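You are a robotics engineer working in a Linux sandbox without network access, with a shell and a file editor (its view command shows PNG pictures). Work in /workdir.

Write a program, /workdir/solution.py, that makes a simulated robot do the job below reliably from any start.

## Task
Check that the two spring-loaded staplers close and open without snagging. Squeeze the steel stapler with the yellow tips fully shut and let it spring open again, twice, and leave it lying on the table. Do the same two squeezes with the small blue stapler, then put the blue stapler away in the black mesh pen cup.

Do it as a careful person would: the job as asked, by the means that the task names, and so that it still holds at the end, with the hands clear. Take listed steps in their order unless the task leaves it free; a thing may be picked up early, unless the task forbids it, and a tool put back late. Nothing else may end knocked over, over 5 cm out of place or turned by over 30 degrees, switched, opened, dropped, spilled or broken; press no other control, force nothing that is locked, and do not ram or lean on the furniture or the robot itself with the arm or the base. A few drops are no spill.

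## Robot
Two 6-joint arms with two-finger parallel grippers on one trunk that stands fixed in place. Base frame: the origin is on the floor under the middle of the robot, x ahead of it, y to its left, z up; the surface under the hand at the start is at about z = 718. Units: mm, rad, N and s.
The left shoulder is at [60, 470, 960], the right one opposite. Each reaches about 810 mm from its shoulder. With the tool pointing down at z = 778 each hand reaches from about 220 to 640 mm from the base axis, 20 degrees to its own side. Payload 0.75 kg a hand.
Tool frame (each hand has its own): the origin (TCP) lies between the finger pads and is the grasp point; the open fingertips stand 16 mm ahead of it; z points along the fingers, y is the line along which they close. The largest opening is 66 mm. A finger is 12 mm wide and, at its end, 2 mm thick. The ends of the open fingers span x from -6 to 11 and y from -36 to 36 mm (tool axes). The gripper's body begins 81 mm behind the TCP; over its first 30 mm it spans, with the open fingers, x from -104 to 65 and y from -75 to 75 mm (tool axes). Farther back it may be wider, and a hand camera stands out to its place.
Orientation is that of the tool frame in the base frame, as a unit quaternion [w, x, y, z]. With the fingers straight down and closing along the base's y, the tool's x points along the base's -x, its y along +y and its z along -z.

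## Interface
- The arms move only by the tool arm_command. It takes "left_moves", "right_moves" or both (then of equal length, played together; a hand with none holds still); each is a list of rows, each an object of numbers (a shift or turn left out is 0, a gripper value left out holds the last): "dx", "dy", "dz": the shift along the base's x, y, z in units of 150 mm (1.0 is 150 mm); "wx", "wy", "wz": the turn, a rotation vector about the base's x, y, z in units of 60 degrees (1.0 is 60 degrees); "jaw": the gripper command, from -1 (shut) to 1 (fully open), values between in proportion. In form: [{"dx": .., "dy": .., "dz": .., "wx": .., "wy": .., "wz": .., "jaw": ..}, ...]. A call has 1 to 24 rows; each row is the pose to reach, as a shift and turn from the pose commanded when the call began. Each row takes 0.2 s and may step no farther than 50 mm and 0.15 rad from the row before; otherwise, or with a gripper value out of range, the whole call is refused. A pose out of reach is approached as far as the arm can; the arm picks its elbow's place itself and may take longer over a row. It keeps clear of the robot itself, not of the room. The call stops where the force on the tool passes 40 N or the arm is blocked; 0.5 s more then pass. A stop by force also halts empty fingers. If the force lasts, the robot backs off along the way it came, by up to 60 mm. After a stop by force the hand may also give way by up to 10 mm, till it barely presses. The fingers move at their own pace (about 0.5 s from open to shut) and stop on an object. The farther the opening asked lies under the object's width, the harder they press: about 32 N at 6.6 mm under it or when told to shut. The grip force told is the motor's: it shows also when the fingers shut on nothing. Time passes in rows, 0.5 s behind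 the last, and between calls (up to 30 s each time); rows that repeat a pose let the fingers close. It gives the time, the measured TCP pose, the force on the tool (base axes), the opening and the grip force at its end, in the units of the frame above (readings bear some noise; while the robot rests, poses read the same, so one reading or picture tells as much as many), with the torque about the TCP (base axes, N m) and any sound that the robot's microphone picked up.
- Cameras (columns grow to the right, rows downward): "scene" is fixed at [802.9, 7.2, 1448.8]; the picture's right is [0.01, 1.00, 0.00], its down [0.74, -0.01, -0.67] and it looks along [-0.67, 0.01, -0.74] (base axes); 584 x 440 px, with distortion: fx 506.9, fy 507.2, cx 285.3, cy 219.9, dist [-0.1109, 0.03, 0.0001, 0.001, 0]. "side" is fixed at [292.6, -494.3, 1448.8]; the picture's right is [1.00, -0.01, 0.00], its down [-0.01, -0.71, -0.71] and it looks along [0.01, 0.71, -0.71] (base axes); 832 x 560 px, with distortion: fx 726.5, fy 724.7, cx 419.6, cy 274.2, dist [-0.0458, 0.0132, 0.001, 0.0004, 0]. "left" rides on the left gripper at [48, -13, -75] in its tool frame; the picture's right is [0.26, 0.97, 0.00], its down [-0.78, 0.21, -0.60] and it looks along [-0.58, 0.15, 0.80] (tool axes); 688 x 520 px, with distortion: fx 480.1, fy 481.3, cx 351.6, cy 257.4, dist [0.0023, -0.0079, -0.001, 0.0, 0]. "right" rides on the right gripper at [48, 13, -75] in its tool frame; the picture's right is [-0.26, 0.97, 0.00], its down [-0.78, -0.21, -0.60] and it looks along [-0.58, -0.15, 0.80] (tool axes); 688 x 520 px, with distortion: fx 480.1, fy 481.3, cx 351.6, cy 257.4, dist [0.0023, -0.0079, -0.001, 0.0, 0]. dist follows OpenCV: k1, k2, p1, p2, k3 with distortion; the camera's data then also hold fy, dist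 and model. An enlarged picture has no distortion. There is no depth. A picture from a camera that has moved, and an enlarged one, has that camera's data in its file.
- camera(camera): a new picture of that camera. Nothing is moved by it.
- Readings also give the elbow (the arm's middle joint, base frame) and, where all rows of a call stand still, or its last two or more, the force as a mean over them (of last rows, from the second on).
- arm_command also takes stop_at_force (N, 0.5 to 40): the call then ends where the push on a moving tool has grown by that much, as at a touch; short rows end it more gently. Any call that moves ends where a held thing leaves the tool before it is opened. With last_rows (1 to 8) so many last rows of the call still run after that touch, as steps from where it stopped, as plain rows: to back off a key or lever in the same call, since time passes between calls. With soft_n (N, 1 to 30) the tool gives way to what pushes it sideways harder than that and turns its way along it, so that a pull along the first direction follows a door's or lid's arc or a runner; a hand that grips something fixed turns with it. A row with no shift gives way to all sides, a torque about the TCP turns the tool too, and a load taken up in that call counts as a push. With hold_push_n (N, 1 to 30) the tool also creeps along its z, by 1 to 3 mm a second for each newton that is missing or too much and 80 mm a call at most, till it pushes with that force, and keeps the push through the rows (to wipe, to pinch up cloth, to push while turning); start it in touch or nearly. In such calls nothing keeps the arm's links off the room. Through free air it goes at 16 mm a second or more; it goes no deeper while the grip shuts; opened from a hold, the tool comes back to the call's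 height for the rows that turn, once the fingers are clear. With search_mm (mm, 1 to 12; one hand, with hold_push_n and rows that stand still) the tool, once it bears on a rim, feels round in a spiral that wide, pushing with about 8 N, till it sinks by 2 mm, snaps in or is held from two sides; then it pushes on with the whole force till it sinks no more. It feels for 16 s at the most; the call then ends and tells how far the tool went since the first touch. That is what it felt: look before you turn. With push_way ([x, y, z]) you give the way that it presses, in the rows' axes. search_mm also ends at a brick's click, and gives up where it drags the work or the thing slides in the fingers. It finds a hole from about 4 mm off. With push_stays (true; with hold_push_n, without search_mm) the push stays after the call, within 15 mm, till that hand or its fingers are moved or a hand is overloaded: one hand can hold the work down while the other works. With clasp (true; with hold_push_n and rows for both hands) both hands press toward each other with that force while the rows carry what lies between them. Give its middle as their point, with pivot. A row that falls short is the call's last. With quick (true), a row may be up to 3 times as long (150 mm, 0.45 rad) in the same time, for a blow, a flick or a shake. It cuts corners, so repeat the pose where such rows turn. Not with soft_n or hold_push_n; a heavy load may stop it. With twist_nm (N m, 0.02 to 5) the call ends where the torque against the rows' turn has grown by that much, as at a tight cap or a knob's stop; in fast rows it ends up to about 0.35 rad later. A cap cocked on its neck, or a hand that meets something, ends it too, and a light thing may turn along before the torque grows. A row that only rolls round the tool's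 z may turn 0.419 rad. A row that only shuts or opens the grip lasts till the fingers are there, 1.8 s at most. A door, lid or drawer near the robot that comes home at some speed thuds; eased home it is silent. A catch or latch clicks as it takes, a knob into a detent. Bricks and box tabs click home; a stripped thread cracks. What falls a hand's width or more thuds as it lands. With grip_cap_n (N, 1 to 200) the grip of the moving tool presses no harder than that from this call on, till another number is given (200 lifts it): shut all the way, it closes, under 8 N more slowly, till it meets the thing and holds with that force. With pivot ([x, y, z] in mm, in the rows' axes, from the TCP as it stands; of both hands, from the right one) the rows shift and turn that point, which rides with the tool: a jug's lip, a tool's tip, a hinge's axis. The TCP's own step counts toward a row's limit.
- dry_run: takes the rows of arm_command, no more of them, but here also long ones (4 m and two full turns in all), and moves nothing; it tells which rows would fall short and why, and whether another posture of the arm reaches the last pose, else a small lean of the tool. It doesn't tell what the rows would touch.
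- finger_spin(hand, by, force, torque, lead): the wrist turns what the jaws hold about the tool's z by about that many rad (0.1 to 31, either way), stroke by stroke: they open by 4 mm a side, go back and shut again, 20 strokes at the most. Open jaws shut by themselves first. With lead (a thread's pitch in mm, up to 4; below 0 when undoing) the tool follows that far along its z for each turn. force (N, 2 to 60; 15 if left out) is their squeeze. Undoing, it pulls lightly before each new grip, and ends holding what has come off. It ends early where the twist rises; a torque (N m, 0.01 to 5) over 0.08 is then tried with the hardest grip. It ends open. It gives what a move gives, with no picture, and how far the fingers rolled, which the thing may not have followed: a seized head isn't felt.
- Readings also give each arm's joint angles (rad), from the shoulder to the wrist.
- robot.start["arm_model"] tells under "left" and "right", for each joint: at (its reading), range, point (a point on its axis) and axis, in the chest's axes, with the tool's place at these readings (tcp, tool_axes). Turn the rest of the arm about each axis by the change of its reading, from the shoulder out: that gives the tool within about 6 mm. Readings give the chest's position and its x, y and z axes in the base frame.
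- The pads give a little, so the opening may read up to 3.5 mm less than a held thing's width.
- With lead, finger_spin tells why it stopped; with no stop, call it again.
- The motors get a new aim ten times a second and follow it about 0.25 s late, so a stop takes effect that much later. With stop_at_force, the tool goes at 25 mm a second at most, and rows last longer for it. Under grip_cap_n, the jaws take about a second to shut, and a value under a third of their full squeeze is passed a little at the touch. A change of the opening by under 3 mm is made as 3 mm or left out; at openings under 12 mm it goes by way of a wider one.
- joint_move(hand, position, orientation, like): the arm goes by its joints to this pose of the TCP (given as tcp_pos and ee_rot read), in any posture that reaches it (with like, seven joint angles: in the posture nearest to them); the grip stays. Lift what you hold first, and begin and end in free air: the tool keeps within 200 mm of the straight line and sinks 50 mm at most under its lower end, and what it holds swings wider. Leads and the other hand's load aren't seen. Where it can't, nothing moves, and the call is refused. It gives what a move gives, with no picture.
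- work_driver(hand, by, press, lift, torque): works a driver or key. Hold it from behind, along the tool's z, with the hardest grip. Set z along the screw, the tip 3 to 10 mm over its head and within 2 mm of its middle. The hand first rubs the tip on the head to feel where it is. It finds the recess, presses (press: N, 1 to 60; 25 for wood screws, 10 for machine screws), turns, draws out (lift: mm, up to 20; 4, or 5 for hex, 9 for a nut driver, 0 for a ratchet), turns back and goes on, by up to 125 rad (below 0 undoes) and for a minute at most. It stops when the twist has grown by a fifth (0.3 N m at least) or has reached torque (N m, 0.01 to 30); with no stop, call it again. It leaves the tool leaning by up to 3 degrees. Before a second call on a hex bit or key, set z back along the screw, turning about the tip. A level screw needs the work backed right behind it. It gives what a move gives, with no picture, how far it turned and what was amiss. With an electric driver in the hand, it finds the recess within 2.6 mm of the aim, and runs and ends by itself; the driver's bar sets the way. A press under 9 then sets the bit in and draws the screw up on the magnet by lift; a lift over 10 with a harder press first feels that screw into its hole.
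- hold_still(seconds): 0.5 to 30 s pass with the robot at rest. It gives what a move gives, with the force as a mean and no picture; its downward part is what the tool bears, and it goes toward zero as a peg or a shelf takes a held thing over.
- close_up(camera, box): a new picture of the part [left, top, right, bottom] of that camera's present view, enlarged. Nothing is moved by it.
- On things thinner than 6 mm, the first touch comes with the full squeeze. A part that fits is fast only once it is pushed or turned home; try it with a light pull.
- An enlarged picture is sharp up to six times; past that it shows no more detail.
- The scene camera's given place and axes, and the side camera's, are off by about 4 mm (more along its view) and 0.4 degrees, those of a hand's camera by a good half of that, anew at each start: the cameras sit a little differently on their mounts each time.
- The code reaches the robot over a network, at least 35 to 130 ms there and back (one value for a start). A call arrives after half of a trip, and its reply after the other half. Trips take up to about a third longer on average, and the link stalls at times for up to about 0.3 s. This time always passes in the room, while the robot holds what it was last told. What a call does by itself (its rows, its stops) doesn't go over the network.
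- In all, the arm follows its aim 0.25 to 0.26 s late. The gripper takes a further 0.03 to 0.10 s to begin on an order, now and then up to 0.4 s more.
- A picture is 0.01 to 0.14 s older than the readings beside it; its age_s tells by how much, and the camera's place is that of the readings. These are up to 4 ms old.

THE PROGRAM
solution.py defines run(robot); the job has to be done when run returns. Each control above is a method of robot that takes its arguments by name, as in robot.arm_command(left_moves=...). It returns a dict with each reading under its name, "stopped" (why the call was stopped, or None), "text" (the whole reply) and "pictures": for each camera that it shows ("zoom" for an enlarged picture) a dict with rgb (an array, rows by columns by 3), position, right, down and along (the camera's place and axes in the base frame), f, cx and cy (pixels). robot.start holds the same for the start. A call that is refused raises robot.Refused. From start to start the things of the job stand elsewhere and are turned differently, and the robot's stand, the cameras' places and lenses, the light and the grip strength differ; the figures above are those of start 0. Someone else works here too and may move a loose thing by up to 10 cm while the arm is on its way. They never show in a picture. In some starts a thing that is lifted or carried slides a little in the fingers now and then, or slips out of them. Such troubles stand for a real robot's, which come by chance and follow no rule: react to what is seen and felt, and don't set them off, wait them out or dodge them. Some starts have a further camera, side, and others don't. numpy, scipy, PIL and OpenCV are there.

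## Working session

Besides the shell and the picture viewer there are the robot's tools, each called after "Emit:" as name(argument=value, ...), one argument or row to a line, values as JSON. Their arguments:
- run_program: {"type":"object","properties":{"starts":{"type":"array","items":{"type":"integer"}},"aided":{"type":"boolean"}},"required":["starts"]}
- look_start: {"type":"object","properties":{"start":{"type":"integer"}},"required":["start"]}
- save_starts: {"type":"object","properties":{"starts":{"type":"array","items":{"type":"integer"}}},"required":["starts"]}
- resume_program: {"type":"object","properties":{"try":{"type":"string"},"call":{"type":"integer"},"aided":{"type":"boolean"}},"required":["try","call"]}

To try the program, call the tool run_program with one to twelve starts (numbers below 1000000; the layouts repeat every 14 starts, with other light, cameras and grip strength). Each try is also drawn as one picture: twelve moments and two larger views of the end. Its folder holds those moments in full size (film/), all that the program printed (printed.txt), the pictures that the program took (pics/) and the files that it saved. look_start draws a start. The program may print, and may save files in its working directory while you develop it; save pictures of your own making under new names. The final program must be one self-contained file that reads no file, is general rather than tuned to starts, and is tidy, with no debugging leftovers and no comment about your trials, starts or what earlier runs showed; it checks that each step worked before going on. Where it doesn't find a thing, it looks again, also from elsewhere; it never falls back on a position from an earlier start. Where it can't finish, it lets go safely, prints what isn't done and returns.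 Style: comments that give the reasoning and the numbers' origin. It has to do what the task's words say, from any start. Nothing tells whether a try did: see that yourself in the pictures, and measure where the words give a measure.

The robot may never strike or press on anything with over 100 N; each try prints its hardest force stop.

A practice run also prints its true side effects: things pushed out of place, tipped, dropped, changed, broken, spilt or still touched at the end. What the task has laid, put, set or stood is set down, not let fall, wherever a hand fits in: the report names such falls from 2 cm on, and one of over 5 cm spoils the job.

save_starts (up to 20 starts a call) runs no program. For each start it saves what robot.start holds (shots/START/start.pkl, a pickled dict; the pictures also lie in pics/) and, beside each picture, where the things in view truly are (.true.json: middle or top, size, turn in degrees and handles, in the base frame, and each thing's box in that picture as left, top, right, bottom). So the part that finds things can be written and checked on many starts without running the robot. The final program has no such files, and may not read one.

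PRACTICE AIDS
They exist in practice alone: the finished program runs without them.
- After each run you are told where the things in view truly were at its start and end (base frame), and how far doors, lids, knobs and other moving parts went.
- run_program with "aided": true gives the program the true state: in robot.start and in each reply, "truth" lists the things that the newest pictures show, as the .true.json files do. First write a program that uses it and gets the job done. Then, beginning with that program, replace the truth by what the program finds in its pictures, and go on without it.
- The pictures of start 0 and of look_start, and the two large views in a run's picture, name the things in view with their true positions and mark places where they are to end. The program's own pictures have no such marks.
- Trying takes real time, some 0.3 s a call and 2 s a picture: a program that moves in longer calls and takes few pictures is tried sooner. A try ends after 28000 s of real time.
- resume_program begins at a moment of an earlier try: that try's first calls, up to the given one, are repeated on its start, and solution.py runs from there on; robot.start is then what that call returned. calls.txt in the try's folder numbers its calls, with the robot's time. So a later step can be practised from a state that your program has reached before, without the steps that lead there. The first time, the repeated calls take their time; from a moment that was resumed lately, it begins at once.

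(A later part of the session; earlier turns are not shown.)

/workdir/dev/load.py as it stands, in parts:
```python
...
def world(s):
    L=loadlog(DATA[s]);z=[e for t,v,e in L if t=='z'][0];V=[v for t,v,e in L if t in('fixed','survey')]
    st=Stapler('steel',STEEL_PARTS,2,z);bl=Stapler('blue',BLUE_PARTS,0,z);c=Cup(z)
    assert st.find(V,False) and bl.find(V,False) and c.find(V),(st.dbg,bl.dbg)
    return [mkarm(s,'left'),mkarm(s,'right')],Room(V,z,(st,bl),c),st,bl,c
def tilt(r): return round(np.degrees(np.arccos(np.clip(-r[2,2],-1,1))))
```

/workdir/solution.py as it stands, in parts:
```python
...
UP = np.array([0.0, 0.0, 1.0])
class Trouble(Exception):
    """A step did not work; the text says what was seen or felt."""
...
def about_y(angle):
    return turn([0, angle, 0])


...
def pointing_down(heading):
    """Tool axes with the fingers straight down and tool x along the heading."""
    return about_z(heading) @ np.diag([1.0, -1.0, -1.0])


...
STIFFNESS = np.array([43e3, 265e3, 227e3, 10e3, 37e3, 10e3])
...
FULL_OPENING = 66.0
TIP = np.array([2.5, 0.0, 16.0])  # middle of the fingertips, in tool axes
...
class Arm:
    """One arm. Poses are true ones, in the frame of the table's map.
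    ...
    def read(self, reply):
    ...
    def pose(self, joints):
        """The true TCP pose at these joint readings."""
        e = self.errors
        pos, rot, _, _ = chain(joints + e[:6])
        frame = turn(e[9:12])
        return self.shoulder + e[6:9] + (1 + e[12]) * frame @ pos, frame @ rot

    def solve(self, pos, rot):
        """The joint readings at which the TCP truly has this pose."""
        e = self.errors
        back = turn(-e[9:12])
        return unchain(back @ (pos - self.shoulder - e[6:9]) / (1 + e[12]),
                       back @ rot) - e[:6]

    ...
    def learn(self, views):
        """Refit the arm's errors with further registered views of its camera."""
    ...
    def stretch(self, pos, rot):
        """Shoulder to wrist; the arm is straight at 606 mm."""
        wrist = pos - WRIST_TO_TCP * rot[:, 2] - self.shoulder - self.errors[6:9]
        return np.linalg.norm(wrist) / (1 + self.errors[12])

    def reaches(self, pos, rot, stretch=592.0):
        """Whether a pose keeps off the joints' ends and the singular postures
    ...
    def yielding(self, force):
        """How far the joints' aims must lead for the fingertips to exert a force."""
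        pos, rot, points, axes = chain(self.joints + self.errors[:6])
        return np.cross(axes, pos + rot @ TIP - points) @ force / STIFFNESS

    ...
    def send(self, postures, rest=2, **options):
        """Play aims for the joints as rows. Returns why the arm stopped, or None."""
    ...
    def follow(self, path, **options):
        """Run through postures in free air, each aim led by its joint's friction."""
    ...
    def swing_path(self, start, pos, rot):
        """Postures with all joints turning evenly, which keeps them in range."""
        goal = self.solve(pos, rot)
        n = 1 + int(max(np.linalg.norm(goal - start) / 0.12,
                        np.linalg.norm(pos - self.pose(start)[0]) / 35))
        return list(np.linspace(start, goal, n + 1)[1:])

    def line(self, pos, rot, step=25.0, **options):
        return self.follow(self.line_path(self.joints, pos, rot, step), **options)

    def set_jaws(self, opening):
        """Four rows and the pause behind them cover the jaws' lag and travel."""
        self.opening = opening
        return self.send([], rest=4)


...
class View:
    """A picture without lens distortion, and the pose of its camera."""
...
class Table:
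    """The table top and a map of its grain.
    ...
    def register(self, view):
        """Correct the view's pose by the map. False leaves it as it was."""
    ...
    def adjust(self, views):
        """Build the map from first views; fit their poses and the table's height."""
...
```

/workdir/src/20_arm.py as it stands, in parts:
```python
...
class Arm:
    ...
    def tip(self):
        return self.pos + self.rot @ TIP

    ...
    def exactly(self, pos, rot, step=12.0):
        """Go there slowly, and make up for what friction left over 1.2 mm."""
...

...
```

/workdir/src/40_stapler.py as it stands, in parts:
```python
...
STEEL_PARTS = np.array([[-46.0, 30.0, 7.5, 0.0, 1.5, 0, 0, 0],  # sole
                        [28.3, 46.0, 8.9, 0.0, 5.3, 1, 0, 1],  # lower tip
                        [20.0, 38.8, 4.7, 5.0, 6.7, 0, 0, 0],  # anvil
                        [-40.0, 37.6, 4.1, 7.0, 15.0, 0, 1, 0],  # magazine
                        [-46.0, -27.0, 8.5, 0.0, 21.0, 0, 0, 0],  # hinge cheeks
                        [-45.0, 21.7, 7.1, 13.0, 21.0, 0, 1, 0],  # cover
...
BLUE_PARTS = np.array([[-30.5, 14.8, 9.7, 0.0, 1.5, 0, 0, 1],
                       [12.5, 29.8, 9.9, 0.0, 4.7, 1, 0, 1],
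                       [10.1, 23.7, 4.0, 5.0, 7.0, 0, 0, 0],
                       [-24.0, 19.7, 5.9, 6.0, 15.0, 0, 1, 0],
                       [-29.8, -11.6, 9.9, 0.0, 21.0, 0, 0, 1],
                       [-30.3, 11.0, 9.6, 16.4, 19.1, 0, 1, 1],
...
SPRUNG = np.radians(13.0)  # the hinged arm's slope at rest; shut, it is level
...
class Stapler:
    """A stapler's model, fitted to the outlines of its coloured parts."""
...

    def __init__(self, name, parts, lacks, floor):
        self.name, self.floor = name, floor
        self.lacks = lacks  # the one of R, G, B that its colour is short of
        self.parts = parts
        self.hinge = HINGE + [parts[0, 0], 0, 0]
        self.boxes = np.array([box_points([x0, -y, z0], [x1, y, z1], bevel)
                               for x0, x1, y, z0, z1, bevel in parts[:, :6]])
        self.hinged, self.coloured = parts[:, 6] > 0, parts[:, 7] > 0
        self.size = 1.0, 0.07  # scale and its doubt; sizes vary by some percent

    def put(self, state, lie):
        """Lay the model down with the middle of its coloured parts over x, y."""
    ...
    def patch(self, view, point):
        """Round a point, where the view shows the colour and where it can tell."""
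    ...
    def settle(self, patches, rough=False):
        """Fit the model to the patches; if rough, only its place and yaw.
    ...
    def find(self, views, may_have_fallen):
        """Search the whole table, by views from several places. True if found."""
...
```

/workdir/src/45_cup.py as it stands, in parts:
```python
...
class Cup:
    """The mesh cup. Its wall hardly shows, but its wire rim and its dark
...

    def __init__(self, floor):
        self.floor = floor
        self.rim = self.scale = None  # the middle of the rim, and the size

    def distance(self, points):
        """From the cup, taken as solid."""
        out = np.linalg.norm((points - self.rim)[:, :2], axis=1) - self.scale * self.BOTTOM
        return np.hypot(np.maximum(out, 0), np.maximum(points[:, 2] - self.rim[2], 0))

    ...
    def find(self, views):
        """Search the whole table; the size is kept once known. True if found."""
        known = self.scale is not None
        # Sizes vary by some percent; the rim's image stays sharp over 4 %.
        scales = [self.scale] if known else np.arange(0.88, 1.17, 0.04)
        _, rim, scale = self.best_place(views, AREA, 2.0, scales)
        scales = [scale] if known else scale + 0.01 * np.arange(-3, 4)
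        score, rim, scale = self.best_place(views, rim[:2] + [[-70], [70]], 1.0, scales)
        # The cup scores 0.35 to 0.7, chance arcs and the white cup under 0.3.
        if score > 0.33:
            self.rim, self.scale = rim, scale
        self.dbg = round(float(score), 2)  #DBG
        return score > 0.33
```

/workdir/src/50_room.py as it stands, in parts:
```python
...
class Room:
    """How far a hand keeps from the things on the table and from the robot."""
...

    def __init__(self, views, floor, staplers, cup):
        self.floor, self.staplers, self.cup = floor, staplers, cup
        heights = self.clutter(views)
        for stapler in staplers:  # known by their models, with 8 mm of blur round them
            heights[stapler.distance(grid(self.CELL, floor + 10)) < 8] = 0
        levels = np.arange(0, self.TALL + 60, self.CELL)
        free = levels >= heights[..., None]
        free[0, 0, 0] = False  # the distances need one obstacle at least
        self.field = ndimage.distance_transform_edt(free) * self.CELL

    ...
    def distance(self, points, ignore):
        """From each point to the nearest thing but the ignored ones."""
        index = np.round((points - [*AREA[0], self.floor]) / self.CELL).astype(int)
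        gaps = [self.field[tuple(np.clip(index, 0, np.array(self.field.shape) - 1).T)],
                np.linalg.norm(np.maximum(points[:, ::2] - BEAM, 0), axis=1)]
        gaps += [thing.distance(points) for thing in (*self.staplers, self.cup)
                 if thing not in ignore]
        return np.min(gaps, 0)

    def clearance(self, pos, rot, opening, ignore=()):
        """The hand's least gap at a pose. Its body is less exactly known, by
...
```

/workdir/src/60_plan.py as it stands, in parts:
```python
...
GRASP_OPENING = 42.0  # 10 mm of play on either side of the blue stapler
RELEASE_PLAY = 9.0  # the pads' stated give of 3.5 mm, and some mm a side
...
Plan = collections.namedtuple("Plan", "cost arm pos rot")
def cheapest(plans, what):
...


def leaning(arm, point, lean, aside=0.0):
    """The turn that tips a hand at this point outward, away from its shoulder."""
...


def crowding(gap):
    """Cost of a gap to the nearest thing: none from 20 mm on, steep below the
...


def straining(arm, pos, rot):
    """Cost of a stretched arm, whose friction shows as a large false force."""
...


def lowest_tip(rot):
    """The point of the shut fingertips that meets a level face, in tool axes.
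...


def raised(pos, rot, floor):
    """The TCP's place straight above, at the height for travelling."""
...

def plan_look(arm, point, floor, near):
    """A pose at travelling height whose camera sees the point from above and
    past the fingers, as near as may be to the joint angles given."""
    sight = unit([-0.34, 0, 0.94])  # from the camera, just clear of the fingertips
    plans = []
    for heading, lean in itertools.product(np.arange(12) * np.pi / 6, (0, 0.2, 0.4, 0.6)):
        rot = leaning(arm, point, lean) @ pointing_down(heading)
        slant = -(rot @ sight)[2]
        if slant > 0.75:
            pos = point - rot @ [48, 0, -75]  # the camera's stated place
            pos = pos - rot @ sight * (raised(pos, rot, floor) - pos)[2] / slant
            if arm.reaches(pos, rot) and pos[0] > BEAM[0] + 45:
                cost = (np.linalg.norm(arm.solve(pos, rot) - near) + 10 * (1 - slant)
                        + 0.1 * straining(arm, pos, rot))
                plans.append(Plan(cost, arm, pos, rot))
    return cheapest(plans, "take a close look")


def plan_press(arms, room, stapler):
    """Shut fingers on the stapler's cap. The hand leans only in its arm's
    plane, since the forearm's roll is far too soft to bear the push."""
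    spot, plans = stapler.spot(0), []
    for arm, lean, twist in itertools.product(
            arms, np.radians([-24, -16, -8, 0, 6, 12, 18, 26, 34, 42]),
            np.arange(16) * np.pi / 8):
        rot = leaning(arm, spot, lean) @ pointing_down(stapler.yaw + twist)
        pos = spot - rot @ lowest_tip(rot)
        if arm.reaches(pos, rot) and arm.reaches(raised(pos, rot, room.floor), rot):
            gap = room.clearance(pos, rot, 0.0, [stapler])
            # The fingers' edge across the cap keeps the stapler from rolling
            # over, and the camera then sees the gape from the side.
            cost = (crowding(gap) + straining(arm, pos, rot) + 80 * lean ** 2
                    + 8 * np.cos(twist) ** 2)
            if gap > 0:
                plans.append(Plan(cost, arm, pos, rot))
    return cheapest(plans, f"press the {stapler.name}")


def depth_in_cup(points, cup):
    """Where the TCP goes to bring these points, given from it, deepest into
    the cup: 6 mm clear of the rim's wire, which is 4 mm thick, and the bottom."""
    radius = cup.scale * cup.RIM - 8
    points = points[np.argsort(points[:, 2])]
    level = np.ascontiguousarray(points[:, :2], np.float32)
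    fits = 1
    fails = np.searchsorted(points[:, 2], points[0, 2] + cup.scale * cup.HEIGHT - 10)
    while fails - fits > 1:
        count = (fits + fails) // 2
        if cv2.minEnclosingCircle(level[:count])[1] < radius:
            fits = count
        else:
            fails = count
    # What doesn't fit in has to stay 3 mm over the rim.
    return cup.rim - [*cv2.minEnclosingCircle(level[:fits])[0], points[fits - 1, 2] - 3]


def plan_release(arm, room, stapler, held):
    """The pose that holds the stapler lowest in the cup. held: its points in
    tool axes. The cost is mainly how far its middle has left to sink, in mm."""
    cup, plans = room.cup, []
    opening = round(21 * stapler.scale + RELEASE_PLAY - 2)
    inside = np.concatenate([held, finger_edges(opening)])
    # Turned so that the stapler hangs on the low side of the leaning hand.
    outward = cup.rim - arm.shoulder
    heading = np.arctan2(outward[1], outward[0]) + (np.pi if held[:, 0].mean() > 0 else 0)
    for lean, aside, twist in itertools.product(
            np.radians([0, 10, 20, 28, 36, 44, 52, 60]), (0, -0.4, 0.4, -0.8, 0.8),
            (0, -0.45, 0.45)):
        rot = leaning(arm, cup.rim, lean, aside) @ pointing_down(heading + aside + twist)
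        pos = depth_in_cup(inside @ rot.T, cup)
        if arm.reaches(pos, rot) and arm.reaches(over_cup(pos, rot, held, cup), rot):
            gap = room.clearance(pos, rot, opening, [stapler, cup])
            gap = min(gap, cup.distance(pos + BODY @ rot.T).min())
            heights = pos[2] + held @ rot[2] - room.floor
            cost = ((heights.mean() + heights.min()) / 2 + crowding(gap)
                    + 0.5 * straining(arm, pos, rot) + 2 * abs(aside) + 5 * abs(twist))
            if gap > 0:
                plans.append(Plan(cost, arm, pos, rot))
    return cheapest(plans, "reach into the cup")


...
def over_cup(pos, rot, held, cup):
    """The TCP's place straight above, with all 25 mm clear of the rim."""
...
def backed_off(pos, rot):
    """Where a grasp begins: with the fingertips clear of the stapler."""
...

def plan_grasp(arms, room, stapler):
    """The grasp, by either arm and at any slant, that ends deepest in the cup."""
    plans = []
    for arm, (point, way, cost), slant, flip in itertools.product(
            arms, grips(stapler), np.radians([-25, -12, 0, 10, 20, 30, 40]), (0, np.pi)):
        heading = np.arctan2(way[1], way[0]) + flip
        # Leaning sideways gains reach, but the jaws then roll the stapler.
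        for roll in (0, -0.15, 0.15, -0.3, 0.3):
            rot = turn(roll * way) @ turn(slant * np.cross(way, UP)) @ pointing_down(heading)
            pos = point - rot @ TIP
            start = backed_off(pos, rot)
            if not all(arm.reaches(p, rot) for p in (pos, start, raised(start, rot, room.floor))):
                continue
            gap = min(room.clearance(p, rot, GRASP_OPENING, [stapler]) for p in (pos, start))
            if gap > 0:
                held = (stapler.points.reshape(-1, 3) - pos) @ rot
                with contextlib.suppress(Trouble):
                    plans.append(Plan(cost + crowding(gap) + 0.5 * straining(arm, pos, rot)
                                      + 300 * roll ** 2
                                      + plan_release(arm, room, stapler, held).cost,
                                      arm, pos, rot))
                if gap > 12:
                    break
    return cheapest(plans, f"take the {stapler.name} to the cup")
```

```bash
cd /workdir && python3 - <<'E'
p='src/60_plan.py';s=open(p).read()
a=s.index("def plan_press");b=s.index("def depth_in_cup")
s=s[:a]+'''def plan_press(arms, room, stapler):
    """The pose with shut fingers on the cap of the shut stapler."""
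    spot, plans = stapler.spot(0), []
    for arm, lean, aside, twist in itertools.product(
            arms, np.radians([-22, -15, -8, 0, 6, 12, 18, 26, 34, 42]),
            np.radians([0, -45, 45, 90]), np.arange(16) * np.pi / 8):
        rot = leaning(arm, spot, lean, aside) @ pointing_down(stapler.yaw + twist)
        pos = spot - rot @ lowest_tip(rot)
        # A lean out of the arm's plane loads the forearm's roll, which is very soft.
        askew = abs(lean * np.sin(aside))
        if askew < 0.3 and all(arm.reaches(p, rot) for p in (pos, raised(pos, rot, room.floor))):
            gap = room.clearance(pos, rot, 0.0, [stapler])
            # The fingers' edge across the cap keeps the stapler from rolling
            # over, and the camera then sees the gape from the side.
            cost = (crowding(gap) + straining(arm, pos, rot) + 80 * lean ** 2
                    + 200 * askew ** 2 + 8 * np.cos(twist) ** 2)
            if gap > 0:
                plans.append(Plan(cost, arm, pos, rot))
    return cheapest(plans, f"press the {stapler.name}")


'''+s[b:]
open(p,'w').write(s)
E
cat > src/70_job.py <<'E'
# --------------------------------------------------------------------------
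# The job
# --------------------------------------------------------------------------

# Places, headings and leans from which the left hand's camera looks over the
# table; the right hand mirrors them. The differing headings bring out the
# joints' errors. The last is where an idle hand waits, out of the other's way.
SURVEY = [([340, 130, 1000], 90, 0.15), ([470, 190, 990], 30, 0.1),
          ([460, 150, 990], 175, 0.05), ([480, 310, 1000], 80, 0.2),
          ([330, 330, 1000], 120, -0.25)]


class Job:
    TRIES = 5  # of each step; a new look round comes between two of them

    def __init__(self, robot):
        self.robot = robot
        self.arms = [Arm(robot, "left"), Arm(robot, "right")]
        self.table = Table()
        self.fixed = {}  # the true poses of the fixed cameras, once fitted
        self.views = self.survey()
        linked = self.table.adjust(self.views)
        for arm in self.arms:
            arm.learn([view for view in linked if view.camera == arm.name])
        for view in self.views:
            self.place(view, register=view not in linked)
        self.floor = self.table.z
        self.steel = Stapler("steel stapler", STEEL_PARTS, 2, self.floor)
        self.blue = Stapler("blue stapler", BLUE_PARTS, 0, self.floor)
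        self.cup = Cup(self.floor)
        self.room = None
        self.squeezes = {self.steel: 0, self.blue: 0}
        self.handled = False  # whether the blue stapler has been in the hand
E
cat > src/70_job.py <<'E'
# --------------------------------------------------------------------------
# The job
# --------------------------------------------------------------------------

# Places, headings and leans from which the left hand's camera looks over the
# table; the right hand mirrors them. The differing headings bring out the
# joints' errors. The last is where an idle hand waits, out of the other's way.
SURVEY = [([340, 130, 1000], 90, 0.15), ([470, 190, 990], 30, 0.1),
          ([460, 150, 990], 175, 0.05), ([480, 310, 1000], 80, 0.2),
          ([330, 330, 1000], 120, -0.25)]


def survey_pose(arm, index):
    place, heading, lean = SURVEY[index]
    return (np.multiply(place, [1.0, arm.side, 1]),
            pointing_down(arm.side * np.radians(heading)) @ about_y(lean))


class Job:
    TRIES = 5  # of each step, with a new look round between two of them

    def __init__(self, robot):
        self.robot = robot
        self.arms = [Arm(robot, "left"), Arm(robot, "right")]
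        self.table = Table()
        self.fixed = {}  # each fixed camera's first view, which holds its fitted pose
        self.steel = Stapler("steel stapler", STEEL_PARTS, 2, self.table)
        self.blue = Stapler("blue stapler", BLUE_PARTS, 0, self.table)
        self.cup = Cup(self.table)
        self.room = None  # None while the things' places are in doubt
        self.handled = False  # whether the blue stapler has been in the hand

    # Looking

    def fixed_views(self):
        views = []
        for name in ("scene", "side"):
            if name in self.robot.start["pictures"]:
                view = View(self.robot.camera(camera=name)["pictures"][name])
                first = self.fixed.setdefault(name, view)
                view.pos, view.rot = first.pos, first.rot
                views.append(view)
        return views

    def hand_view(self, arm, learn=True):
        """A picture from the hand. Where it shows too little of the table to
        be registered, it keeps the pose that the arm has learnt to expect."""
        view = View(self.robot.camera(camera=arm.name)["pictures"][arm.name], arm)
        p0 = view.pos  #DBG
        if self.table.maps and self.table.register(view) and learn:
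            arm.learn([view])
        dbg_view(view, arm.name, dbg_truth()); view.moved = view.pos - p0  #DBG
        return view

    def look_round(self):
        """Views of the whole table from all cameras; the first make its map."""
        for arm in self.arms:
            self.park(arm)
        taken = {arm: [] for arm in self.arms}
        for arm, index in itertools.product(self.arms, range(len(SURVEY))):
            self.travel(arm, *survey_pose(arm, index))
            taken[arm].append(self.hand_view(arm))
        views = sum(taken.values(), self.fixed_views())
        if not self.table.maps:
            linked = self.table.adjust(views)
            for arm in self.arms:
                arm.learn([view for view in taken[arm] if view in linked])
            dbg('linked', len(linked), len(views), round(self.table.z, 1))  #DBG
            # Three postures are the least that pin down an arm's errors.
            if min(len(arm.sightings) for arm in self.arms) < 3:
                raise Trouble("the hands' pictures don't match the table's map")
            views = linked
        for view in views: dbg_view(view, 'survey')  #DBG
        return views

    def take_stock(self, views, stapler):
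        """Find the things, of which this stapler is needed now."""
        found = [one for one in (self.steel, self.blue)
                 if one.find(views, self.handled and one is self.blue)]
        things = found + [self.cup] * self.cup.find(views)
        dbg_stock(self, things)  #DBG
        for thing in (stapler, self.cup):
            if thing not in things:
                raise Trouble(f"the {thing.name} was not found")
        self.room = Room(views, self.table.z, things)

    def recheck(self, stapler, views):
        """Refit the stapler to close views; it must be about where it was."""
        place, yaw = stapler.middle, stapler.yaw
        patches = [stapler.patch(view, place) for view in views]
        stapler.settle(patches, rough=True)
        overlap = stapler.settle(patches)
        dbg('recheck', round(float(overlap), 2), stapler.middle - place, np.degrees([stapler.yaw - yaw, stapler.gape]), getattr(views[-1], 'dbg', None), views[-1].moved)  #DBG
        # The plans leave room for 10 mm and 0.2 rad.
        if (overlap < stapler.MATCH or np.linalg.norm(stapler.middle - place) > 10
                or abs(stapler.yaw - yaw) > 0.2):
            raise Trouble(f"the {stapler.name} is not where it was seen before")

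    def look_closely(self, stapler, plan):
        """Go over the stapler, near a planned pose, and see that it is there."""
        arm = plan.arm
        for other in self.arms:
            if other is not arm:
                self.park(other)
        look = plan_look(arm, stapler.middle, self.table.z, arm.solve(plan.pos, plan.rot))
        self.travel(arm, look.pos, look.rot)
        view = self.hand_view(arm)
        self.recheck(stapler, [view])
        return view

    # Moving

    def travel(self, arm, pos, rot, held=()):
        """Swing to a pose, raising the way where it would dip under its ends."""
        points = np.reshape([TIP, *held], (-1, 3))

        def lowest(pos, rot):
            return pos[2] + (points @ rot[2]).min()

        least = min(lowest(arm.pos, arm.rot), lowest(pos, rot))
        path = []
        for posture in arm.swing_path(arm.joints, pos, rot):
            pos, rot = arm.pose(posture)
            path.append(arm.solve(pos + UP * max(least - lowest(pos, rot), 0), rot))
        arm.follow(path)

    def rise(self, arm):
        arm.line(raised(arm.pos, arm.rot, self.table.z), arm.rot)

    def park(self, arm):
        pos, rot = survey_pose(arm, -1)
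        if np.linalg.norm(arm.pos - pos) > 30:
            self.rise(arm)
            arm.opening = FULL_OPENING
            self.travel(arm, pos, rot)

    # Squeezing

    def squeeze(self, stapler):
        """Squeeze the stapler shut against the table and let it open, twice."""
        plan = plan_press(self.arms, self.room, stapler)
        arm, rot = plan.arm, plan.rot
        dbg_plan(self, 'press', plan, 0.0, [stapler])  #DBG

        def over_cap():
            return stapler.spot(SPRUNG) + 14 * UP - rot @ lowest_tip(rot)

        view = self.look_closely(stapler, plan)
        arm.opening = 0.0
        self.travel(arm, raised(over_cap(), rot, self.table.z), rot)
        arm.exactly(over_cap(), rot)
        self.recheck(stapler, [view, self.hand_view(arm)])
        while stapler.squeezes < 2:
            arm.exactly(over_cap() - 8 * UP, rot)
            way = []
            try:
                self.press(arm, stapler, rot, way)
                self.recheck(stapler, [self.hand_view(arm, learn=False)])  #DBG
            finally:
                # Back the way it came, so that the spring opens it gently.
                arm.follow(way[::-1] + [arm.solve(over_cap(), rot)])
            self.recheck(stapler, [self.hand_view(arm)])
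            stapler.squeezes += 1
        self.rise(arm)

    def press(self, arm, stapler, rot, way):
        """Press the cap down till it meets its stop; way gets the postures."""
        touch = lowest_tip(rot)
        top, shut = stapler.spot(SPRUNG), stapler.spot(0)
        give = arm.yielding(UP) ** 2 @ STIFFNESS
        heights = [(arm.pos + arm.rot @ touch)[2]]
        start = arm.solve(top - rot @ touch, rot)
        arm.rising = np.int_(arm.solve(shut - rot @ touch, rot) > start)
        arm.rising[2] = 1
        lead = arm.lead[arm.rising, np.arange(6)]
        f0 = arm.force  #DBG
        for depth in np.arange(3, 90, 3):
            height = heights[-1] - np.clip(heights[-2] - heights[-1] if depth > 3 else 3, 0, 3)
            push = max(height - (heights[0] - depth), 0) / give
            aim = shut + (top - shut) * np.clip((height - shut[2]) / (top - shut)[2], 0, 1)
            way.append(arm.solve([*aim[:2], height] - rot @ touch, rot)
                       + arm.yielding(-push * UP))
            arm.send([way[-1] + lead], rest=0)
            heights.append((arm.pos + arm.rot @ touch)[2])
            dbg_press(stapler, arm, push, heights, shut, (arm.pos + arm.rot @ touch - aim) @ stapler.rot)  #DBG
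            if len(heights) > 3 and heights[-4] - heights[-1] < 0.9 and heights[-1] < (top + shut)[2] / 2:
                return
            if np.linalg.norm(arm.force) > 36.5:
                return

    # Putting away

    def pick(self):
        """Take the blue stapler by an end; gives the arm and its points in the hand."""
        stapler = self.blue
        plan = plan_grasp(self.arms, self.room, stapler, self.cup)
        arm, rot = plan.arm, plan.rot
        dbg_plan(self, 'grasp', plan, GRASP_OPENING, [stapler])  #DBG
        grip = (plan.pos + rot @ TIP - stapler.origin) @ stapler.rot

        def target():
            return stapler.origin + stapler.rot @ grip - rot @ TIP

        arm.opening = GRASP_OPENING
        view = self.look_closely(stapler, plan)
        self.travel(arm, raised(backed_off(target(), rot), rot, self.table.z), rot)
        arm.exactly(backed_off(target(), rot), rot)
        self.recheck(stapler, [view, self.hand_view(arm)])
        arm.exactly(target() - 8 * rot[:, 2], rot, step=6)
        arm.line(target(), rot, step=4)
        held = (stapler.points.reshape(-1, 3) - arm.pos) @ arm.rot
        dbg('at grasp', (arm.tip - target() - rot @ TIP) @ stapler.rot)  #DBG
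        self.handled = True
        arm.set_jaws(0.0)
        dbg('width', arm.width)  #DBG
        self.check_hold(arm)
        arm.line(arm.pos + 25 * UP, rot, step=8)
        self.hand_view(arm); dbg_held(self, arm)  #DBG
        self.rise(arm)
        return arm, held

    def check_hold(self, arm):
        # The stapler is 21 mm across, and the pads give by up to 3.5 mm.
        if not -6 < arm.width - 21 * self.blue.scale < 4:
            raise Trouble(f"the jaws stand {arm.width:.0f} mm open, which is not the stapler")

    def put_away(self):
        arm, held = self.pick()
        plan = plan_release(arm, self.room, self.blue, self.cup, held)
        dbg_plan(self, 'release', plan, 28.0, [self.blue, self.cup])  #DBG
        self.travel(arm, over_cup(plan.pos, plan.rot, held, self.cup), plan.rot, held)
        rim = self.cup.rim
        found = self.cup.find(self.fixed_views() + [self.hand_view(one) for one in self.arms])
        dbg('cup', found, self.cup.dbg, self.cup.rim - rim); self.hand_view(arm); dbg_held(self, arm)  #DBG
        self.check_hold(arm)
        arm.exactly(over_cup(plan.pos, plan.rot, held, self.cup) - 12 * UP, plan.rot)
        arm.exactly(plan.pos + 12 * UP, plan.rot, step=8)
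        arm.line(plan.pos, plan.rot, step=4)
        dbg('at release', arm.pos - plan.pos, arm.width); self.fixed_views(); self.hand_view(arm); dbg_held(self, arm)  #DBG
        arm.set_jaws(arm.width + RELEASE_PLAY)
        arm.line(arm.pos + 40 * UP, plan.rot, step=8)
        self.park(arm)

    def run(self):
        self.take_stock(self.look_round(), self.steel)
        self.squeeze(self.steel)
        self.squeeze(self.blue)
        self.put_away()


def run(robot):
    dbg_wrap(robot)  #DBG
    try:  #DBG
        Job(robot).run()
    finally:  #DBG
        dbg_save()  #DBG
E
python3 - <<'E'
import re
p='/workdir/src/40_stapler.py';s=open(p).read()
s=s.replace("lacks, floor):","lacks, table):").replace("self.name, self.floor = name, floor","self.name, self.table = name, table").replace("self.floor","self.table.z")
s=s.replace("sizes vary by some percent\n","sizes vary by some percent\n        self.squeezes = 0\n")
open(p,'w').write(s)
p='/workdir/src/45_cup.py';s=open(p).read()
s=s.replace("def __init__(self, floor):\n        self.floor = floor","def __init__(self, table):\n        self.name, self.table = \"pen cup\", table").replace("self.floor","self.table.z").replace("return score > 0.33","return bool(score > 0.33)")
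open(p,'w').write(s)
p='/workdir/src/50_room.py';s=open(p).read()
s=s.replace("floor, staplers, cup):\n        self.floor, self.staplers, self.cup = floor, staplers, cup","floor, things):\n        self.floor, self.things = floor, things")
s=s.replace("for stapler in staplers:  # known","for thing in things:  # known").replace("heights[stapler.distance","heights[thing.distance")
s=s.replace("""for thing in (*self.staplers, self.cup)
                 if thing not in ignore]""","for thing in self.things if thing not in ignore]")
open(p,'w').write(s)
p='/workdir/src/60_plan.py';s=open(p).read()
s=s.replace("def plan_release(arm, room, stapler, held)","def plan_release(arm, room, stapler, cup, held)").replace("cup, plans = room.cup, []","plans = []").replace("def plan_grasp(arms, room, stapler)","def plan_grasp(arms, room, stapler, cup)").replace("plan_release(arm, room, stapler, held)","plan_release(arm, room, stapler, cup, held)")
open(p,'w').write(s)
p='/workdir/dev/load.py';s=open(p).read()
s=s.replace("st=Stapler('steel',STEEL_PARTS,2,z);bl=Stapler('blue',BLUE_PARTS,0,z);c=Cup(z)","tb=Table();tb.z=z;st=Stapler('steel',STEEL_PARTS,2,tb);bl=Stapler('blue',BLUE_PARTS,0,tb);c=Cup(tb)").replace("Room(V,z,(st,bl),c)","Room(V,z,(st,bl,c))")
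open(p,'w').write(s)
E
cat > dev/dbg.py <<'E'


import pickle
np.set_printoptions(precision=1,suppress=True,linewidth=200)
LOG=[];TRUTH={};CLOCK=[0];TEXT=[]
def dbg(*a): TEXT.append(f'{CLOCK[0]:4.0f} '+' '.join(map(str,a)))
def dbg_wrap(robot):
    LOG.clear();TRUTH.clear();TEXT.clear()
    def note(r):
        for t in r.get('truth') or []: TRUTH[t['name']]=t
        CLOCK[0]=r.get('clock',CLOCK[0]);return r
    note(robot.start)
    class W:
        def __getattr__(s,n):
            f=getattr(robot,n)
            return (lambda **k:note(f(**k))) if n in('arm_command','camera','close_up','joint_move','hold_still') else f
    return W()
def dbg_truth(): return dict(TRUTH)
def dbg_name(st): return 'small '*('blue' in st.name)+st.name
def dbg_reply(arm,reply):
    odd=[l for l in reply['text'].split('\n') if not l.startswith(('left_','right_','chest','clock','left joints','right joints','stops so far'))]
    if odd: dbg('   !!',arm.name,odd,arm.force,round(arm.stretch(arm.pos,arm.rot)),arm.tip,arm.width)
def dbg_save(): pickle.dump(LOG,open('log.pkl','wb'));open('log.txt','w').write('\n'.join(TEXT)+'\n')
def dbg_view(v,tag,extra=None):
    d={k:x for k,x in v.__dict__.items() if k not in('shade','rgb','clear') and not k.startswith('_')}
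    d['rgb']=cv2.imencode('.jpg',v.rgb,[1,97,cv2.IMWRITE_JPEG_SAMPLING_FACTOR,cv2.IMWRITE_JPEG_SAMPLING_FACTOR_444])[1];d['clear']=cv2.imencode('.png',np.uint8(v.clear))[1];d['clock']=CLOCK[0]
    LOG.append((tag,d,extra))
def dbg_stock(job,things):
    LOG.append(('z',None,job.table.z))
    for st in (job.steel,job.blue):
        if hasattr(st,'dbg'): dbg(st.name,st in things,st.origin,np.degrees([st.yaw,st.gape]),round(st.scale,3),st.lie,st.dbg)
    dbg('cup',job.cup.dbg,job.cup.rim,job.cup.scale)
def dbg_plan(job,what,p,opening,ignore):
    dbg('PLAN',what,p.arm.name,f'cost {p.cost:.0f} tilt {np.degrees(np.arccos(min(1,-p.rot[2,2]))):.0f} D {p.arm.stretch(p.pos,p.rot):.0f} gap {job.room.clearance(p.pos,p.rot,opening,ignore):.0f}',p.arm.solve(p.pos,p.rot)[3:])
def dbg_press(st,arm,push,h,shut,off):
    dbg(f'   push {push:4.1f} h {h[-1]-shut[2]:5.1f} sank {h[-2]-h[-1]:4.1f}',off[:2],arm.force,TRUTH.get(dbg_name(st)+' arm',{}).get('now',''),TRUTH.get(dbg_name(st),{}).get('tilt',''))
def dbg_held(job,arm):
    if TRUTH:
        t=TRUTH['small blue stapler arm'];dbg('held',(t['pivot']-arm.pos)@arm.rot,(t['handles'][0]-arm.pos)@arm.rot,t['now'],arm.width)
E
sed -i 's/    dbg_wrap(robot)  #DBG/    robot = dbg_wrap(robot)  #DBG/' src/70_job.py
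cat > dev/build.sh <<'E'
cd /workdir; cat src/*.py dev/dbg.py > solution.py; python3 -c "import solution"
E
sh dev/build.sh
```

```text
(no output)
```

Emit:
run_program(
  starts=[0],
  aided=true,
)

```text
start 0: the program crashed; ended at 56 s after 31 calls; force stops 0; side effects: none; picture: runs/014_start0/film.png
truly, at the start (base frame, mm): steel stapler arm middle [370.0, 119.0, 743.0], turned to -0.0 degrees (shut 0.0, open 13.0); small blue stapler arm middle [346.0, -30.0, 739.0], turned to -0.0 degrees (shut 0.0, open 13.0); small blue stapler middle [346.0, -30.0, 728.0], turned -55.0 degrees; black mesh pen cup middle [460.0, -48.0, 766.0], turned -163.0 degrees; steel stapler middle [371.0, 120.0, 728.0], turned -84.0 degrees; white fluted cup middle [466.0, 240.0, 755.0], turned -85.0 degrees; tiny off-white bottle cap middle [515.0, 114.0, 763.0], turned -85.0 degrees; small purple bottle cap middle [451.0, -183.0, 784.0], turned -85.0 degrees; tiny off-white bottle middle [515.0, 114.0, 742.0], turned -85.0 degrees; small purple bottle middle [451.0, -183.0, 753.0], turned -85.0 degrees
truly, at the end (base frame, mm): steel stapler arm middle [370.0, 119.0, 743.0], turned to -0.0 degrees (shut 0.0, open 13.0); small blue stapler arm middle [346.0, -30.0, 739.0], turned to -0.0 degrees (shut 0.0, open 13.0); small blue stapler middle [346.0, -30.0, 728.0], turned -55.0 degrees; black mesh pen cup middle [460.0, -48.0, 766.0], turned -163.0 degrees; small purple bottle cap middle [451.0, -183.0, 784.0], turned -85.0 degrees; white fluted cup middle [466.0, 240.0, 755.0], turned -85.0 degrees; small purple bottle middle [451.0, -183.0, 753.0], turned -85.0 degrees; steel stapler middle [371.0, 120.0, 728.0], turned -84.0 degrees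; tiny off-white bottle cap middle [515.0, 114.0, 763.0], turned -85.0 degrees; kettle base middle [581.0, -332.0, 732.0], turned -85.0 degrees; teaspoon middle [505.0, -509.0, 725.0], turned -79.0 degrees; tiny off-white bottle middle [515.0, 114.0, 742.0], turned -85.0 degrees
truly, parts that move: steel stapler arm turns from 0 (shut) to 13 (open) degrees: -0 at the start, -0 to -0 on the way, -0 at the end; small blue stapler arm turns from 0 (shut) to 13 (open) degrees: -0 at the start, -0 to -0 on the way, -0 at the end; kettle lid turns from 0 (shut) to 85 (open) degrees: -0 at the start, -0 to -0 on the way, -0 at the end; kettle switch turns from 0 (shut) to 12 (open) degrees: -0 at the start, -0 to -0 on the way, -0 at the end
Traceback (most recent call last):
  File "solution.py", line 1309, in run
    Job(robot).run()
    ~~~~~~~~~~~~~~^^
  File "solution.py", line 1300, in run
    self.take_stock(self.look_round(), self.steel)
    ~~~~~~~~~~~~~~~^^^^^^^^^^^^^^^^^^^^^^^^^^^^^^^
  File "solution.py", line 1140, in take_stock
    self.room = Room(views, self.table.z, things)
                ~~~~^^^^^^^^^^^^^^^^^^^^^^^^^^^^^
  File "solution.py", line 827, in __init__
    heights[thing.distance(grid(self.CELL, floor + 10)) < 8] = 0
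    ~~~~~~~^^^^^^^^^^^^^^^^^^^^^^^^^^^^^^^^^^^^^^^^^^^^^^^^^
IndexError: boolean index did not match indexed array along axis 1; size of axis is 240 but size of corresponding boolean axis is 3
```

```bash
cd /workdir && python3 - <<'E'
p='/workdir/src/45_cup.py';s=open(p).read()
s=s.replace("(points - self.rim)[:, :2], axis=1)","(points - self.rim)[..., :2], axis=-1)").replace("points[:, 2] - self.rim[2]","points[..., 2] - self.rim[2]")
open(p,'w').write(s)
E
wc -l src/*; sh dev/build.sh
```

```text
   73 src/10_head.py
  242 src/20_arm.py
  230 src/30_view.py
  174 src/40_stapler.py
   70 src/45_cup.py
   81 src/50_room.py
  185 src/60_plan.py
  256 src/70_job.py
 1311 total
```

Emit:
run_program(
  starts=[0],
  aided=true,
)

```text
start 0: the program crashed; ended at 103 s after 63 calls; force stops 0; side effects: none; picture: runs/015_start0/film.png
truly, at the start (base frame, mm): steel stapler arm middle [370.0, 119.0, 743.0], turned to -0.0 degrees (shut 0.0, open 13.0); small blue stapler arm middle [346.0, -30.0, 739.0], turned to -0.0 degrees (shut 0.0, open 13.0); small blue stapler middle [346.0, -30.0, 728.0], turned -55.0 degrees; black mesh pen cup middle [460.0, -48.0, 766.0], turned -163.0 degrees; steel stapler middle [371.0, 120.0, 728.0], turned -84.0 degrees; white fluted cup middle [466.0, 240.0, 755.0], turned -85.0 degrees; tiny off-white bottle cap middle [515.0, 114.0, 763.0], turned -85.0 degrees; small purple bottle cap middle [451.0, -183.0, 784.0], turned -85.0 degrees; tiny off-white bottle middle [515.0, 114.0, 742.0], turned -85.0 degrees; small purple bottle middle [451.0, -183.0, 753.0], turned -85.0 degrees
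truly, at the end (base frame, mm): steel stapler arm middle [372.0, 117.0, 743.0], turned to -0.0 degrees (shut 0.0, open 13.0); small blue stapler arm middle [346.0, -30.0, 739.0], turned to -0.0 degrees (shut 0.0, open 13.0); small blue stapler middle [346.0, -30.0, 728.0], turned -55.0 degrees; black mesh pen cup middle [460.0, -48.0, 766.0], turned -163.0 degrees; steel stapler middle [373.0, 117.0, 728.0], turned -84.0 degrees; tiny off-white bottle cap middle [515.0, 114.0, 763.0], turned -85.0 degrees; tiny off-white bottle middle [515.0, 114.0, 742.0], turned -85.0 degrees; white fluted cup middle [466.0, 240.0, 755.0], turned -85.0 degrees; small purple bottle cap middle [451.0, -183.0, 784.0], turned -85.0 degrees; small purple bottle middle [451.0, -183.0, 753.0], turned -85.0 degrees; kettle base middle [581.0, -332.0, 732.0], turned -85.0 degrees; teaspoon middle [505.0, -509.0, 725.0], turned -79.0 degrees; small pink-lidded box lid middle [750.0, -86.0, 758.0], turned -113.0 degrees; small pink-lidded box middle [750.0, -86.0, 739.0], turned -113.0 degrees; patterned mug middle [783.0, 222.0, 761.0], turned -85.0 degrees
truly, parts that move: steel stapler arm turns from 0 (shut) to 13 (open) degrees: -0 at the start, -0 to 13 on the way, -0 at the end; small blue stapler arm turns from 0 (shut) to 13 (open) degrees: -0 at the start, -0 to -0 on the way, -0 at the end; kettle lid turns from 0 (shut) to 85 (open) degrees: -0 at the start, -0 to -0 on the way, -0 at the end; kettle switch turns from 0 (shut) to 12 (open) degrees: -0 at the start, -0 to -0 on the way, -0 at the end
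Traceback (most recent call last):
  File "solution.py", line 1309, in run
    Job(robot).run()
    ~~~~~~~~~~~~~~^^
  File "solution.py", line 1301, in run
    self.squeeze(self.steel)
    ~~~~~~~~~~~~^^^^^^^^^^^^
  File "solution.py", line 1213, in squeeze
    self.recheck(stapler, [self.hand_view(arm, learn=False)])  #DBG
    ~~~~~~~~~~~~^^^^^^^^^^^^^^^^^^^^^^^^^^^^^^^^^^^^^^^^^^^^^
  File "solution.py", line 1152, in recheck
    raise Trouble(f"the {stapler.name} is not where it was seen before")
<run_path>.Trouble: the steel stapler is not where it was seen before
```

```bash
cd /workdir && cat $(find runs/015_start0 -name log.txt)
```

```text
  56 linked 12 12 717.5
  56 steel stapler True [369.3 121.3 717.5] [274.9  12.3] 1.025 0 (8, [(0.86, 274), (0.86, 275), (0.86, 274), (0.86, 274)])
  56 blue stapler True [344.2 -28.9 717.5] [304.6  13.4] 1.0 0 (8, [(0.9, 305), (0.9, 305), (0.89, -55), (0.75, 124)])
  56 cup 0.61 [458. -47. 813.] 1.0
  56 PLAN press left cost 0 tilt 0 D 497 gap 35 [-0.   1.   2.1]
  71 recheck 0.86 [-0.4  0.1 -1.2] [ 1.2 10.5] (204, 182, 0.29) [ 0.3  0.1 -0.3]
  78 recheck 0.87 [0.  0.4 0.6] [ 1.4 11.6] (32, 26, 0.28) [ 4.6 -0.5  1.1]
  82    push  0.0 h  19.2 sank  3.1 [ 0.1 -0.4] [ 3.7 -4.4  5.1] -0.0 0
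  83    push  0.0 h  17.6 sank  1.6 [-0.2 -0.6] [ 2.3 -2.8  7. ] -0.0 0
  83    push  2.2 h  17.5 sank  0.1 [-0.1 -0.5] [ 2.8 -3.1  9.4] -0.0 0
  84    push  5.9 h  17.4 sank  0.1 [ 0.1 -0.5] [ 2.5 -1.3 10.7] 0.0 0
  85    push  8.3 h  15.3 sank  2.1 [-0.6 -1. ] [-2.2  3.6  9.6] 1.4 0
  86    push  7.4 h  13.7 sank  1.6 [-1.6 -1.2] [-2.9  4.  13.2] 2.6 0
  87    push  8.9 h  11.7 sank  2.0 [-1.3 -1.5] [ 4.5 -4.5 14.2] 4.0 0
  87    push  9.5 h  10.3 sank  1.4 [-1.7 -1.3] [-7.7  9.7 14. ] 5.3 0
  88    push 11.3 h   9.3 sank  1.0 [-1.5 -1.4] [-0.9  2.2 15.2] 6.1 0
  89    push 13.3 h   8.5 sank  0.8 [-1.5 -1.4] [-1.8  3.3 17.8] 6.6 0
  90    push 15.3 h   7.6 sank  0.9 [-1.3 -1.3] [ 1.3 -0.4 17.9] 7.4 0
  91    push 16.9 h   6.0 sank  1.6 [-1.6 -1.5] [-6.7  9.9 19.1] 8.6 0
  91    push 17.5 h   5.3 sank  0.7 [-2.1 -1.6] [-4.9  8.3 21.9] 9.3 0
  92    push 20.1 h   4.2 sank  1.1 [-1.7 -1.4] [ 2.6 -2.7 21.9] 10.2 0
  93    push 21.4 h   3.2 sank  1.0 [-1.9 -1.5] [ 0.1  1.3 23.7] 11.0 0
  94    push 23.1 h   2.2 sank  1.0 [-1.9 -1.4] [ 0.2  0.9 24.6] 11.6 0
  95    !! left ['heard: thud'] [-2.3  4.7 25.4] 493 [370.2  88.3 741.2] 0.0
  95    push 24.8 h   0.7 sank  1.5 [-2.  -1.5] [-2.3  4.7 25.4] 12.9 0
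  95    push 25.6 h   0.5 sank  0.2 [-2.3 -1.5] [ 4.  -2.2 28.3] 13.0 0
  96    push 29.0 h   0.5 sank  0.0 [-2.3 -1.5] [ 1.8  0.3 29.6] 13.0 0
  97    push 31.7 h   0.5 sank -0.0 [-2.3 -1.5] [ 5.3 -4.  31.7] 13.0 0
  97 recheck 0.69 [ 1.  -0.7 -3.2] [-36.2   6.5] (17, 16, 0.45) [2.2 0.1 1.7]
```

```bash
cd /workdir && python3 - <<'E'
p='/workdir/src/70_job.py';s=open(p).read()
s=s.replace('''    def hand_view(self, arm, learn=True):
        """A picture from the hand. Where it shows too little of the table to
        be registered, it keeps the pose that the arm has learnt to expect."""''','''    def hand_view(self, arm):
        """A picture from the hand. Low or slanting ones show too little of the
        table to fix a pose; they keep the one the arm has learnt to expect."""''')
s=s.replace('''        if self.table.maps and self.table.register(view) and learn:
''','''        overlooks = arm.tip[2] > self.table.z + CRUISE - 20 and view.rot[2, 2] < -0.45
        if overlooks and self.table.maps and self.table.register(view):
''')
s=s.replace("                self.recheck(stapler, [self.hand_view(arm, learn=False)])  #DBG\n","")
s=s.replace('''                arm.follow(way[::-1] + [arm.solve(over_cap(), rot)])
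''','''                arm.rising = np.int_(arm.solve(over_cap(), rot) > arm.joints)
                for q in way[::-2]:
                    arm.send([q + arm.lead[arm.rising, np.arange(6)]], rest=0); t = arm.pos + arm.rot @ lowest_tip(rot)
                    dbg_press(stapler, arm, 0, [t[2], t[2]], stapler.spot(0), (t - stapler.spot(.1)) @ stapler.rot)
                arm.follow([arm.solve(over_cap(), rot)])
''')
open(p,'w').write(s)
p='/workdir/dev/dbg.py';s=open(p).read()
s=s.replace("TRUTH.get(dbg_name(st),{}).get('tilt',''))","TRUTH.get(dbg_name(st),{}).get('tilt',''),TRUTH.get(dbg_name(st),{}).get('centre','')[:2])")
open(p,'w').write(s)
E
sh dev/build.sh
```

```text
(no output)
```

Emit:
run_program(
  starts=[0],
  aided=true,
)

```text
start 0: the program crashed; ended at 155 s after 117 calls; force stops 0; side effects: none; picture: runs/016_start0/film.png
truly, at the start (base frame, mm): steel stapler arm middle [370.0, 119.0, 743.0], turned to -0.0 degrees (shut 0.0, open 13.0); small blue stapler arm middle [346.0, -30.0, 739.0], turned to -0.0 degrees (shut 0.0, open 13.0); small blue stapler middle [346.0, -30.0, 728.0], turned -55.0 degrees; black mesh pen cup middle [460.0, -48.0, 766.0], turned -163.0 degrees; steel stapler middle [371.0, 120.0, 728.0], turned -84.0 degrees; white fluted cup middle [466.0, 240.0, 755.0], turned -85.0 degrees; tiny off-white bottle cap middle [515.0, 114.0, 763.0], turned -85.0 degrees; small purple bottle cap middle [451.0, -183.0, 784.0], turned -85.0 degrees; tiny off-white bottle middle [515.0, 114.0, 742.0], turned -85.0 degrees; small purple bottle middle [451.0, -183.0, 753.0], turned -85.0 degrees
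truly, at the end (base frame, mm): steel stapler arm middle [373.0, 117.0, 743.0], turned to -0.0 degrees (shut 0.0, open 13.0); small blue stapler arm middle [319.0, 21.0, 739.0], turned to -0.0 degrees (shut 0.0, open 13.0); small blue stapler middle [319.0, 21.0, 728.0], turned -56.0 degrees; black mesh pen cup middle [460.0, -48.0, 766.0], turned -163.0 degrees; small purple bottle cap middle [451.0, -183.0, 784.0], turned -85.0 degrees; small purple bottle middle [451.0, -183.0, 753.0], turned -85.0 degrees; steel stapler middle [373.0, 117.0, 728.0], turned -85.0 degrees; tiny off-white bottle cap middle [515.0, 114.0, 763.0], turned -85.0 degrees; tiny off-white bottle middle [515.0, 114.0, 742.0], turned -85.0 degrees; white fluted cup middle [466.0, 240.0, 755.0], turned -85.0 degrees; kettle base middle [581.0, -332.0, 732.0], turned -85.0 degrees; small pink-lidded box lid middle [750.0, -86.0, 758.0], turned -113.0 degrees; small pink-lidded box middle [750.0, -86.0, 739.0], turned -113.0 degrees
truly, parts that move: steel stapler arm turns from 0 (shut) to 13 (open) degrees: -0 at the start, -0 to 13 on the way, -0 at the end; small blue stapler arm turns from 0 (shut) to 13 (open) degrees: -0 at the start, -0 to -0 on the way, -0 at the end; kettle lid turns from 0 (shut) to 85 (open) degrees: -0 at the start, -0 to -0 on the way, -0 at the end; kettle switch turns from 0 (shut) to 12 (open) degrees: -0 at the start, -0 to -0 on the way, -0 at the end
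Traceback (most recent call last):
  File "solution.py", line 1313, in run
    Job(robot).run()
    ~~~~~~~~~~~~~~^^
  File "solution.py", line 1306, in run
    self.squeeze(self.blue)
    ~~~~~~~~~~~~^^^^^^^^^^^
  File "solution.py", line 1208, in squeeze
    self.recheck(stapler, [view, self.hand_view(arm)])
    ~~~~~~~~~~~~^^^^^^^^^^^^^^^^^^^^^^^^^^^^^^^^^^^^^^
  File "solution.py", line 1153, in recheck
    raise Trouble(f"the {stapler.name} is not where it was seen before")
<run_path>.Trouble: the blue stapler is not where it was seen before
```

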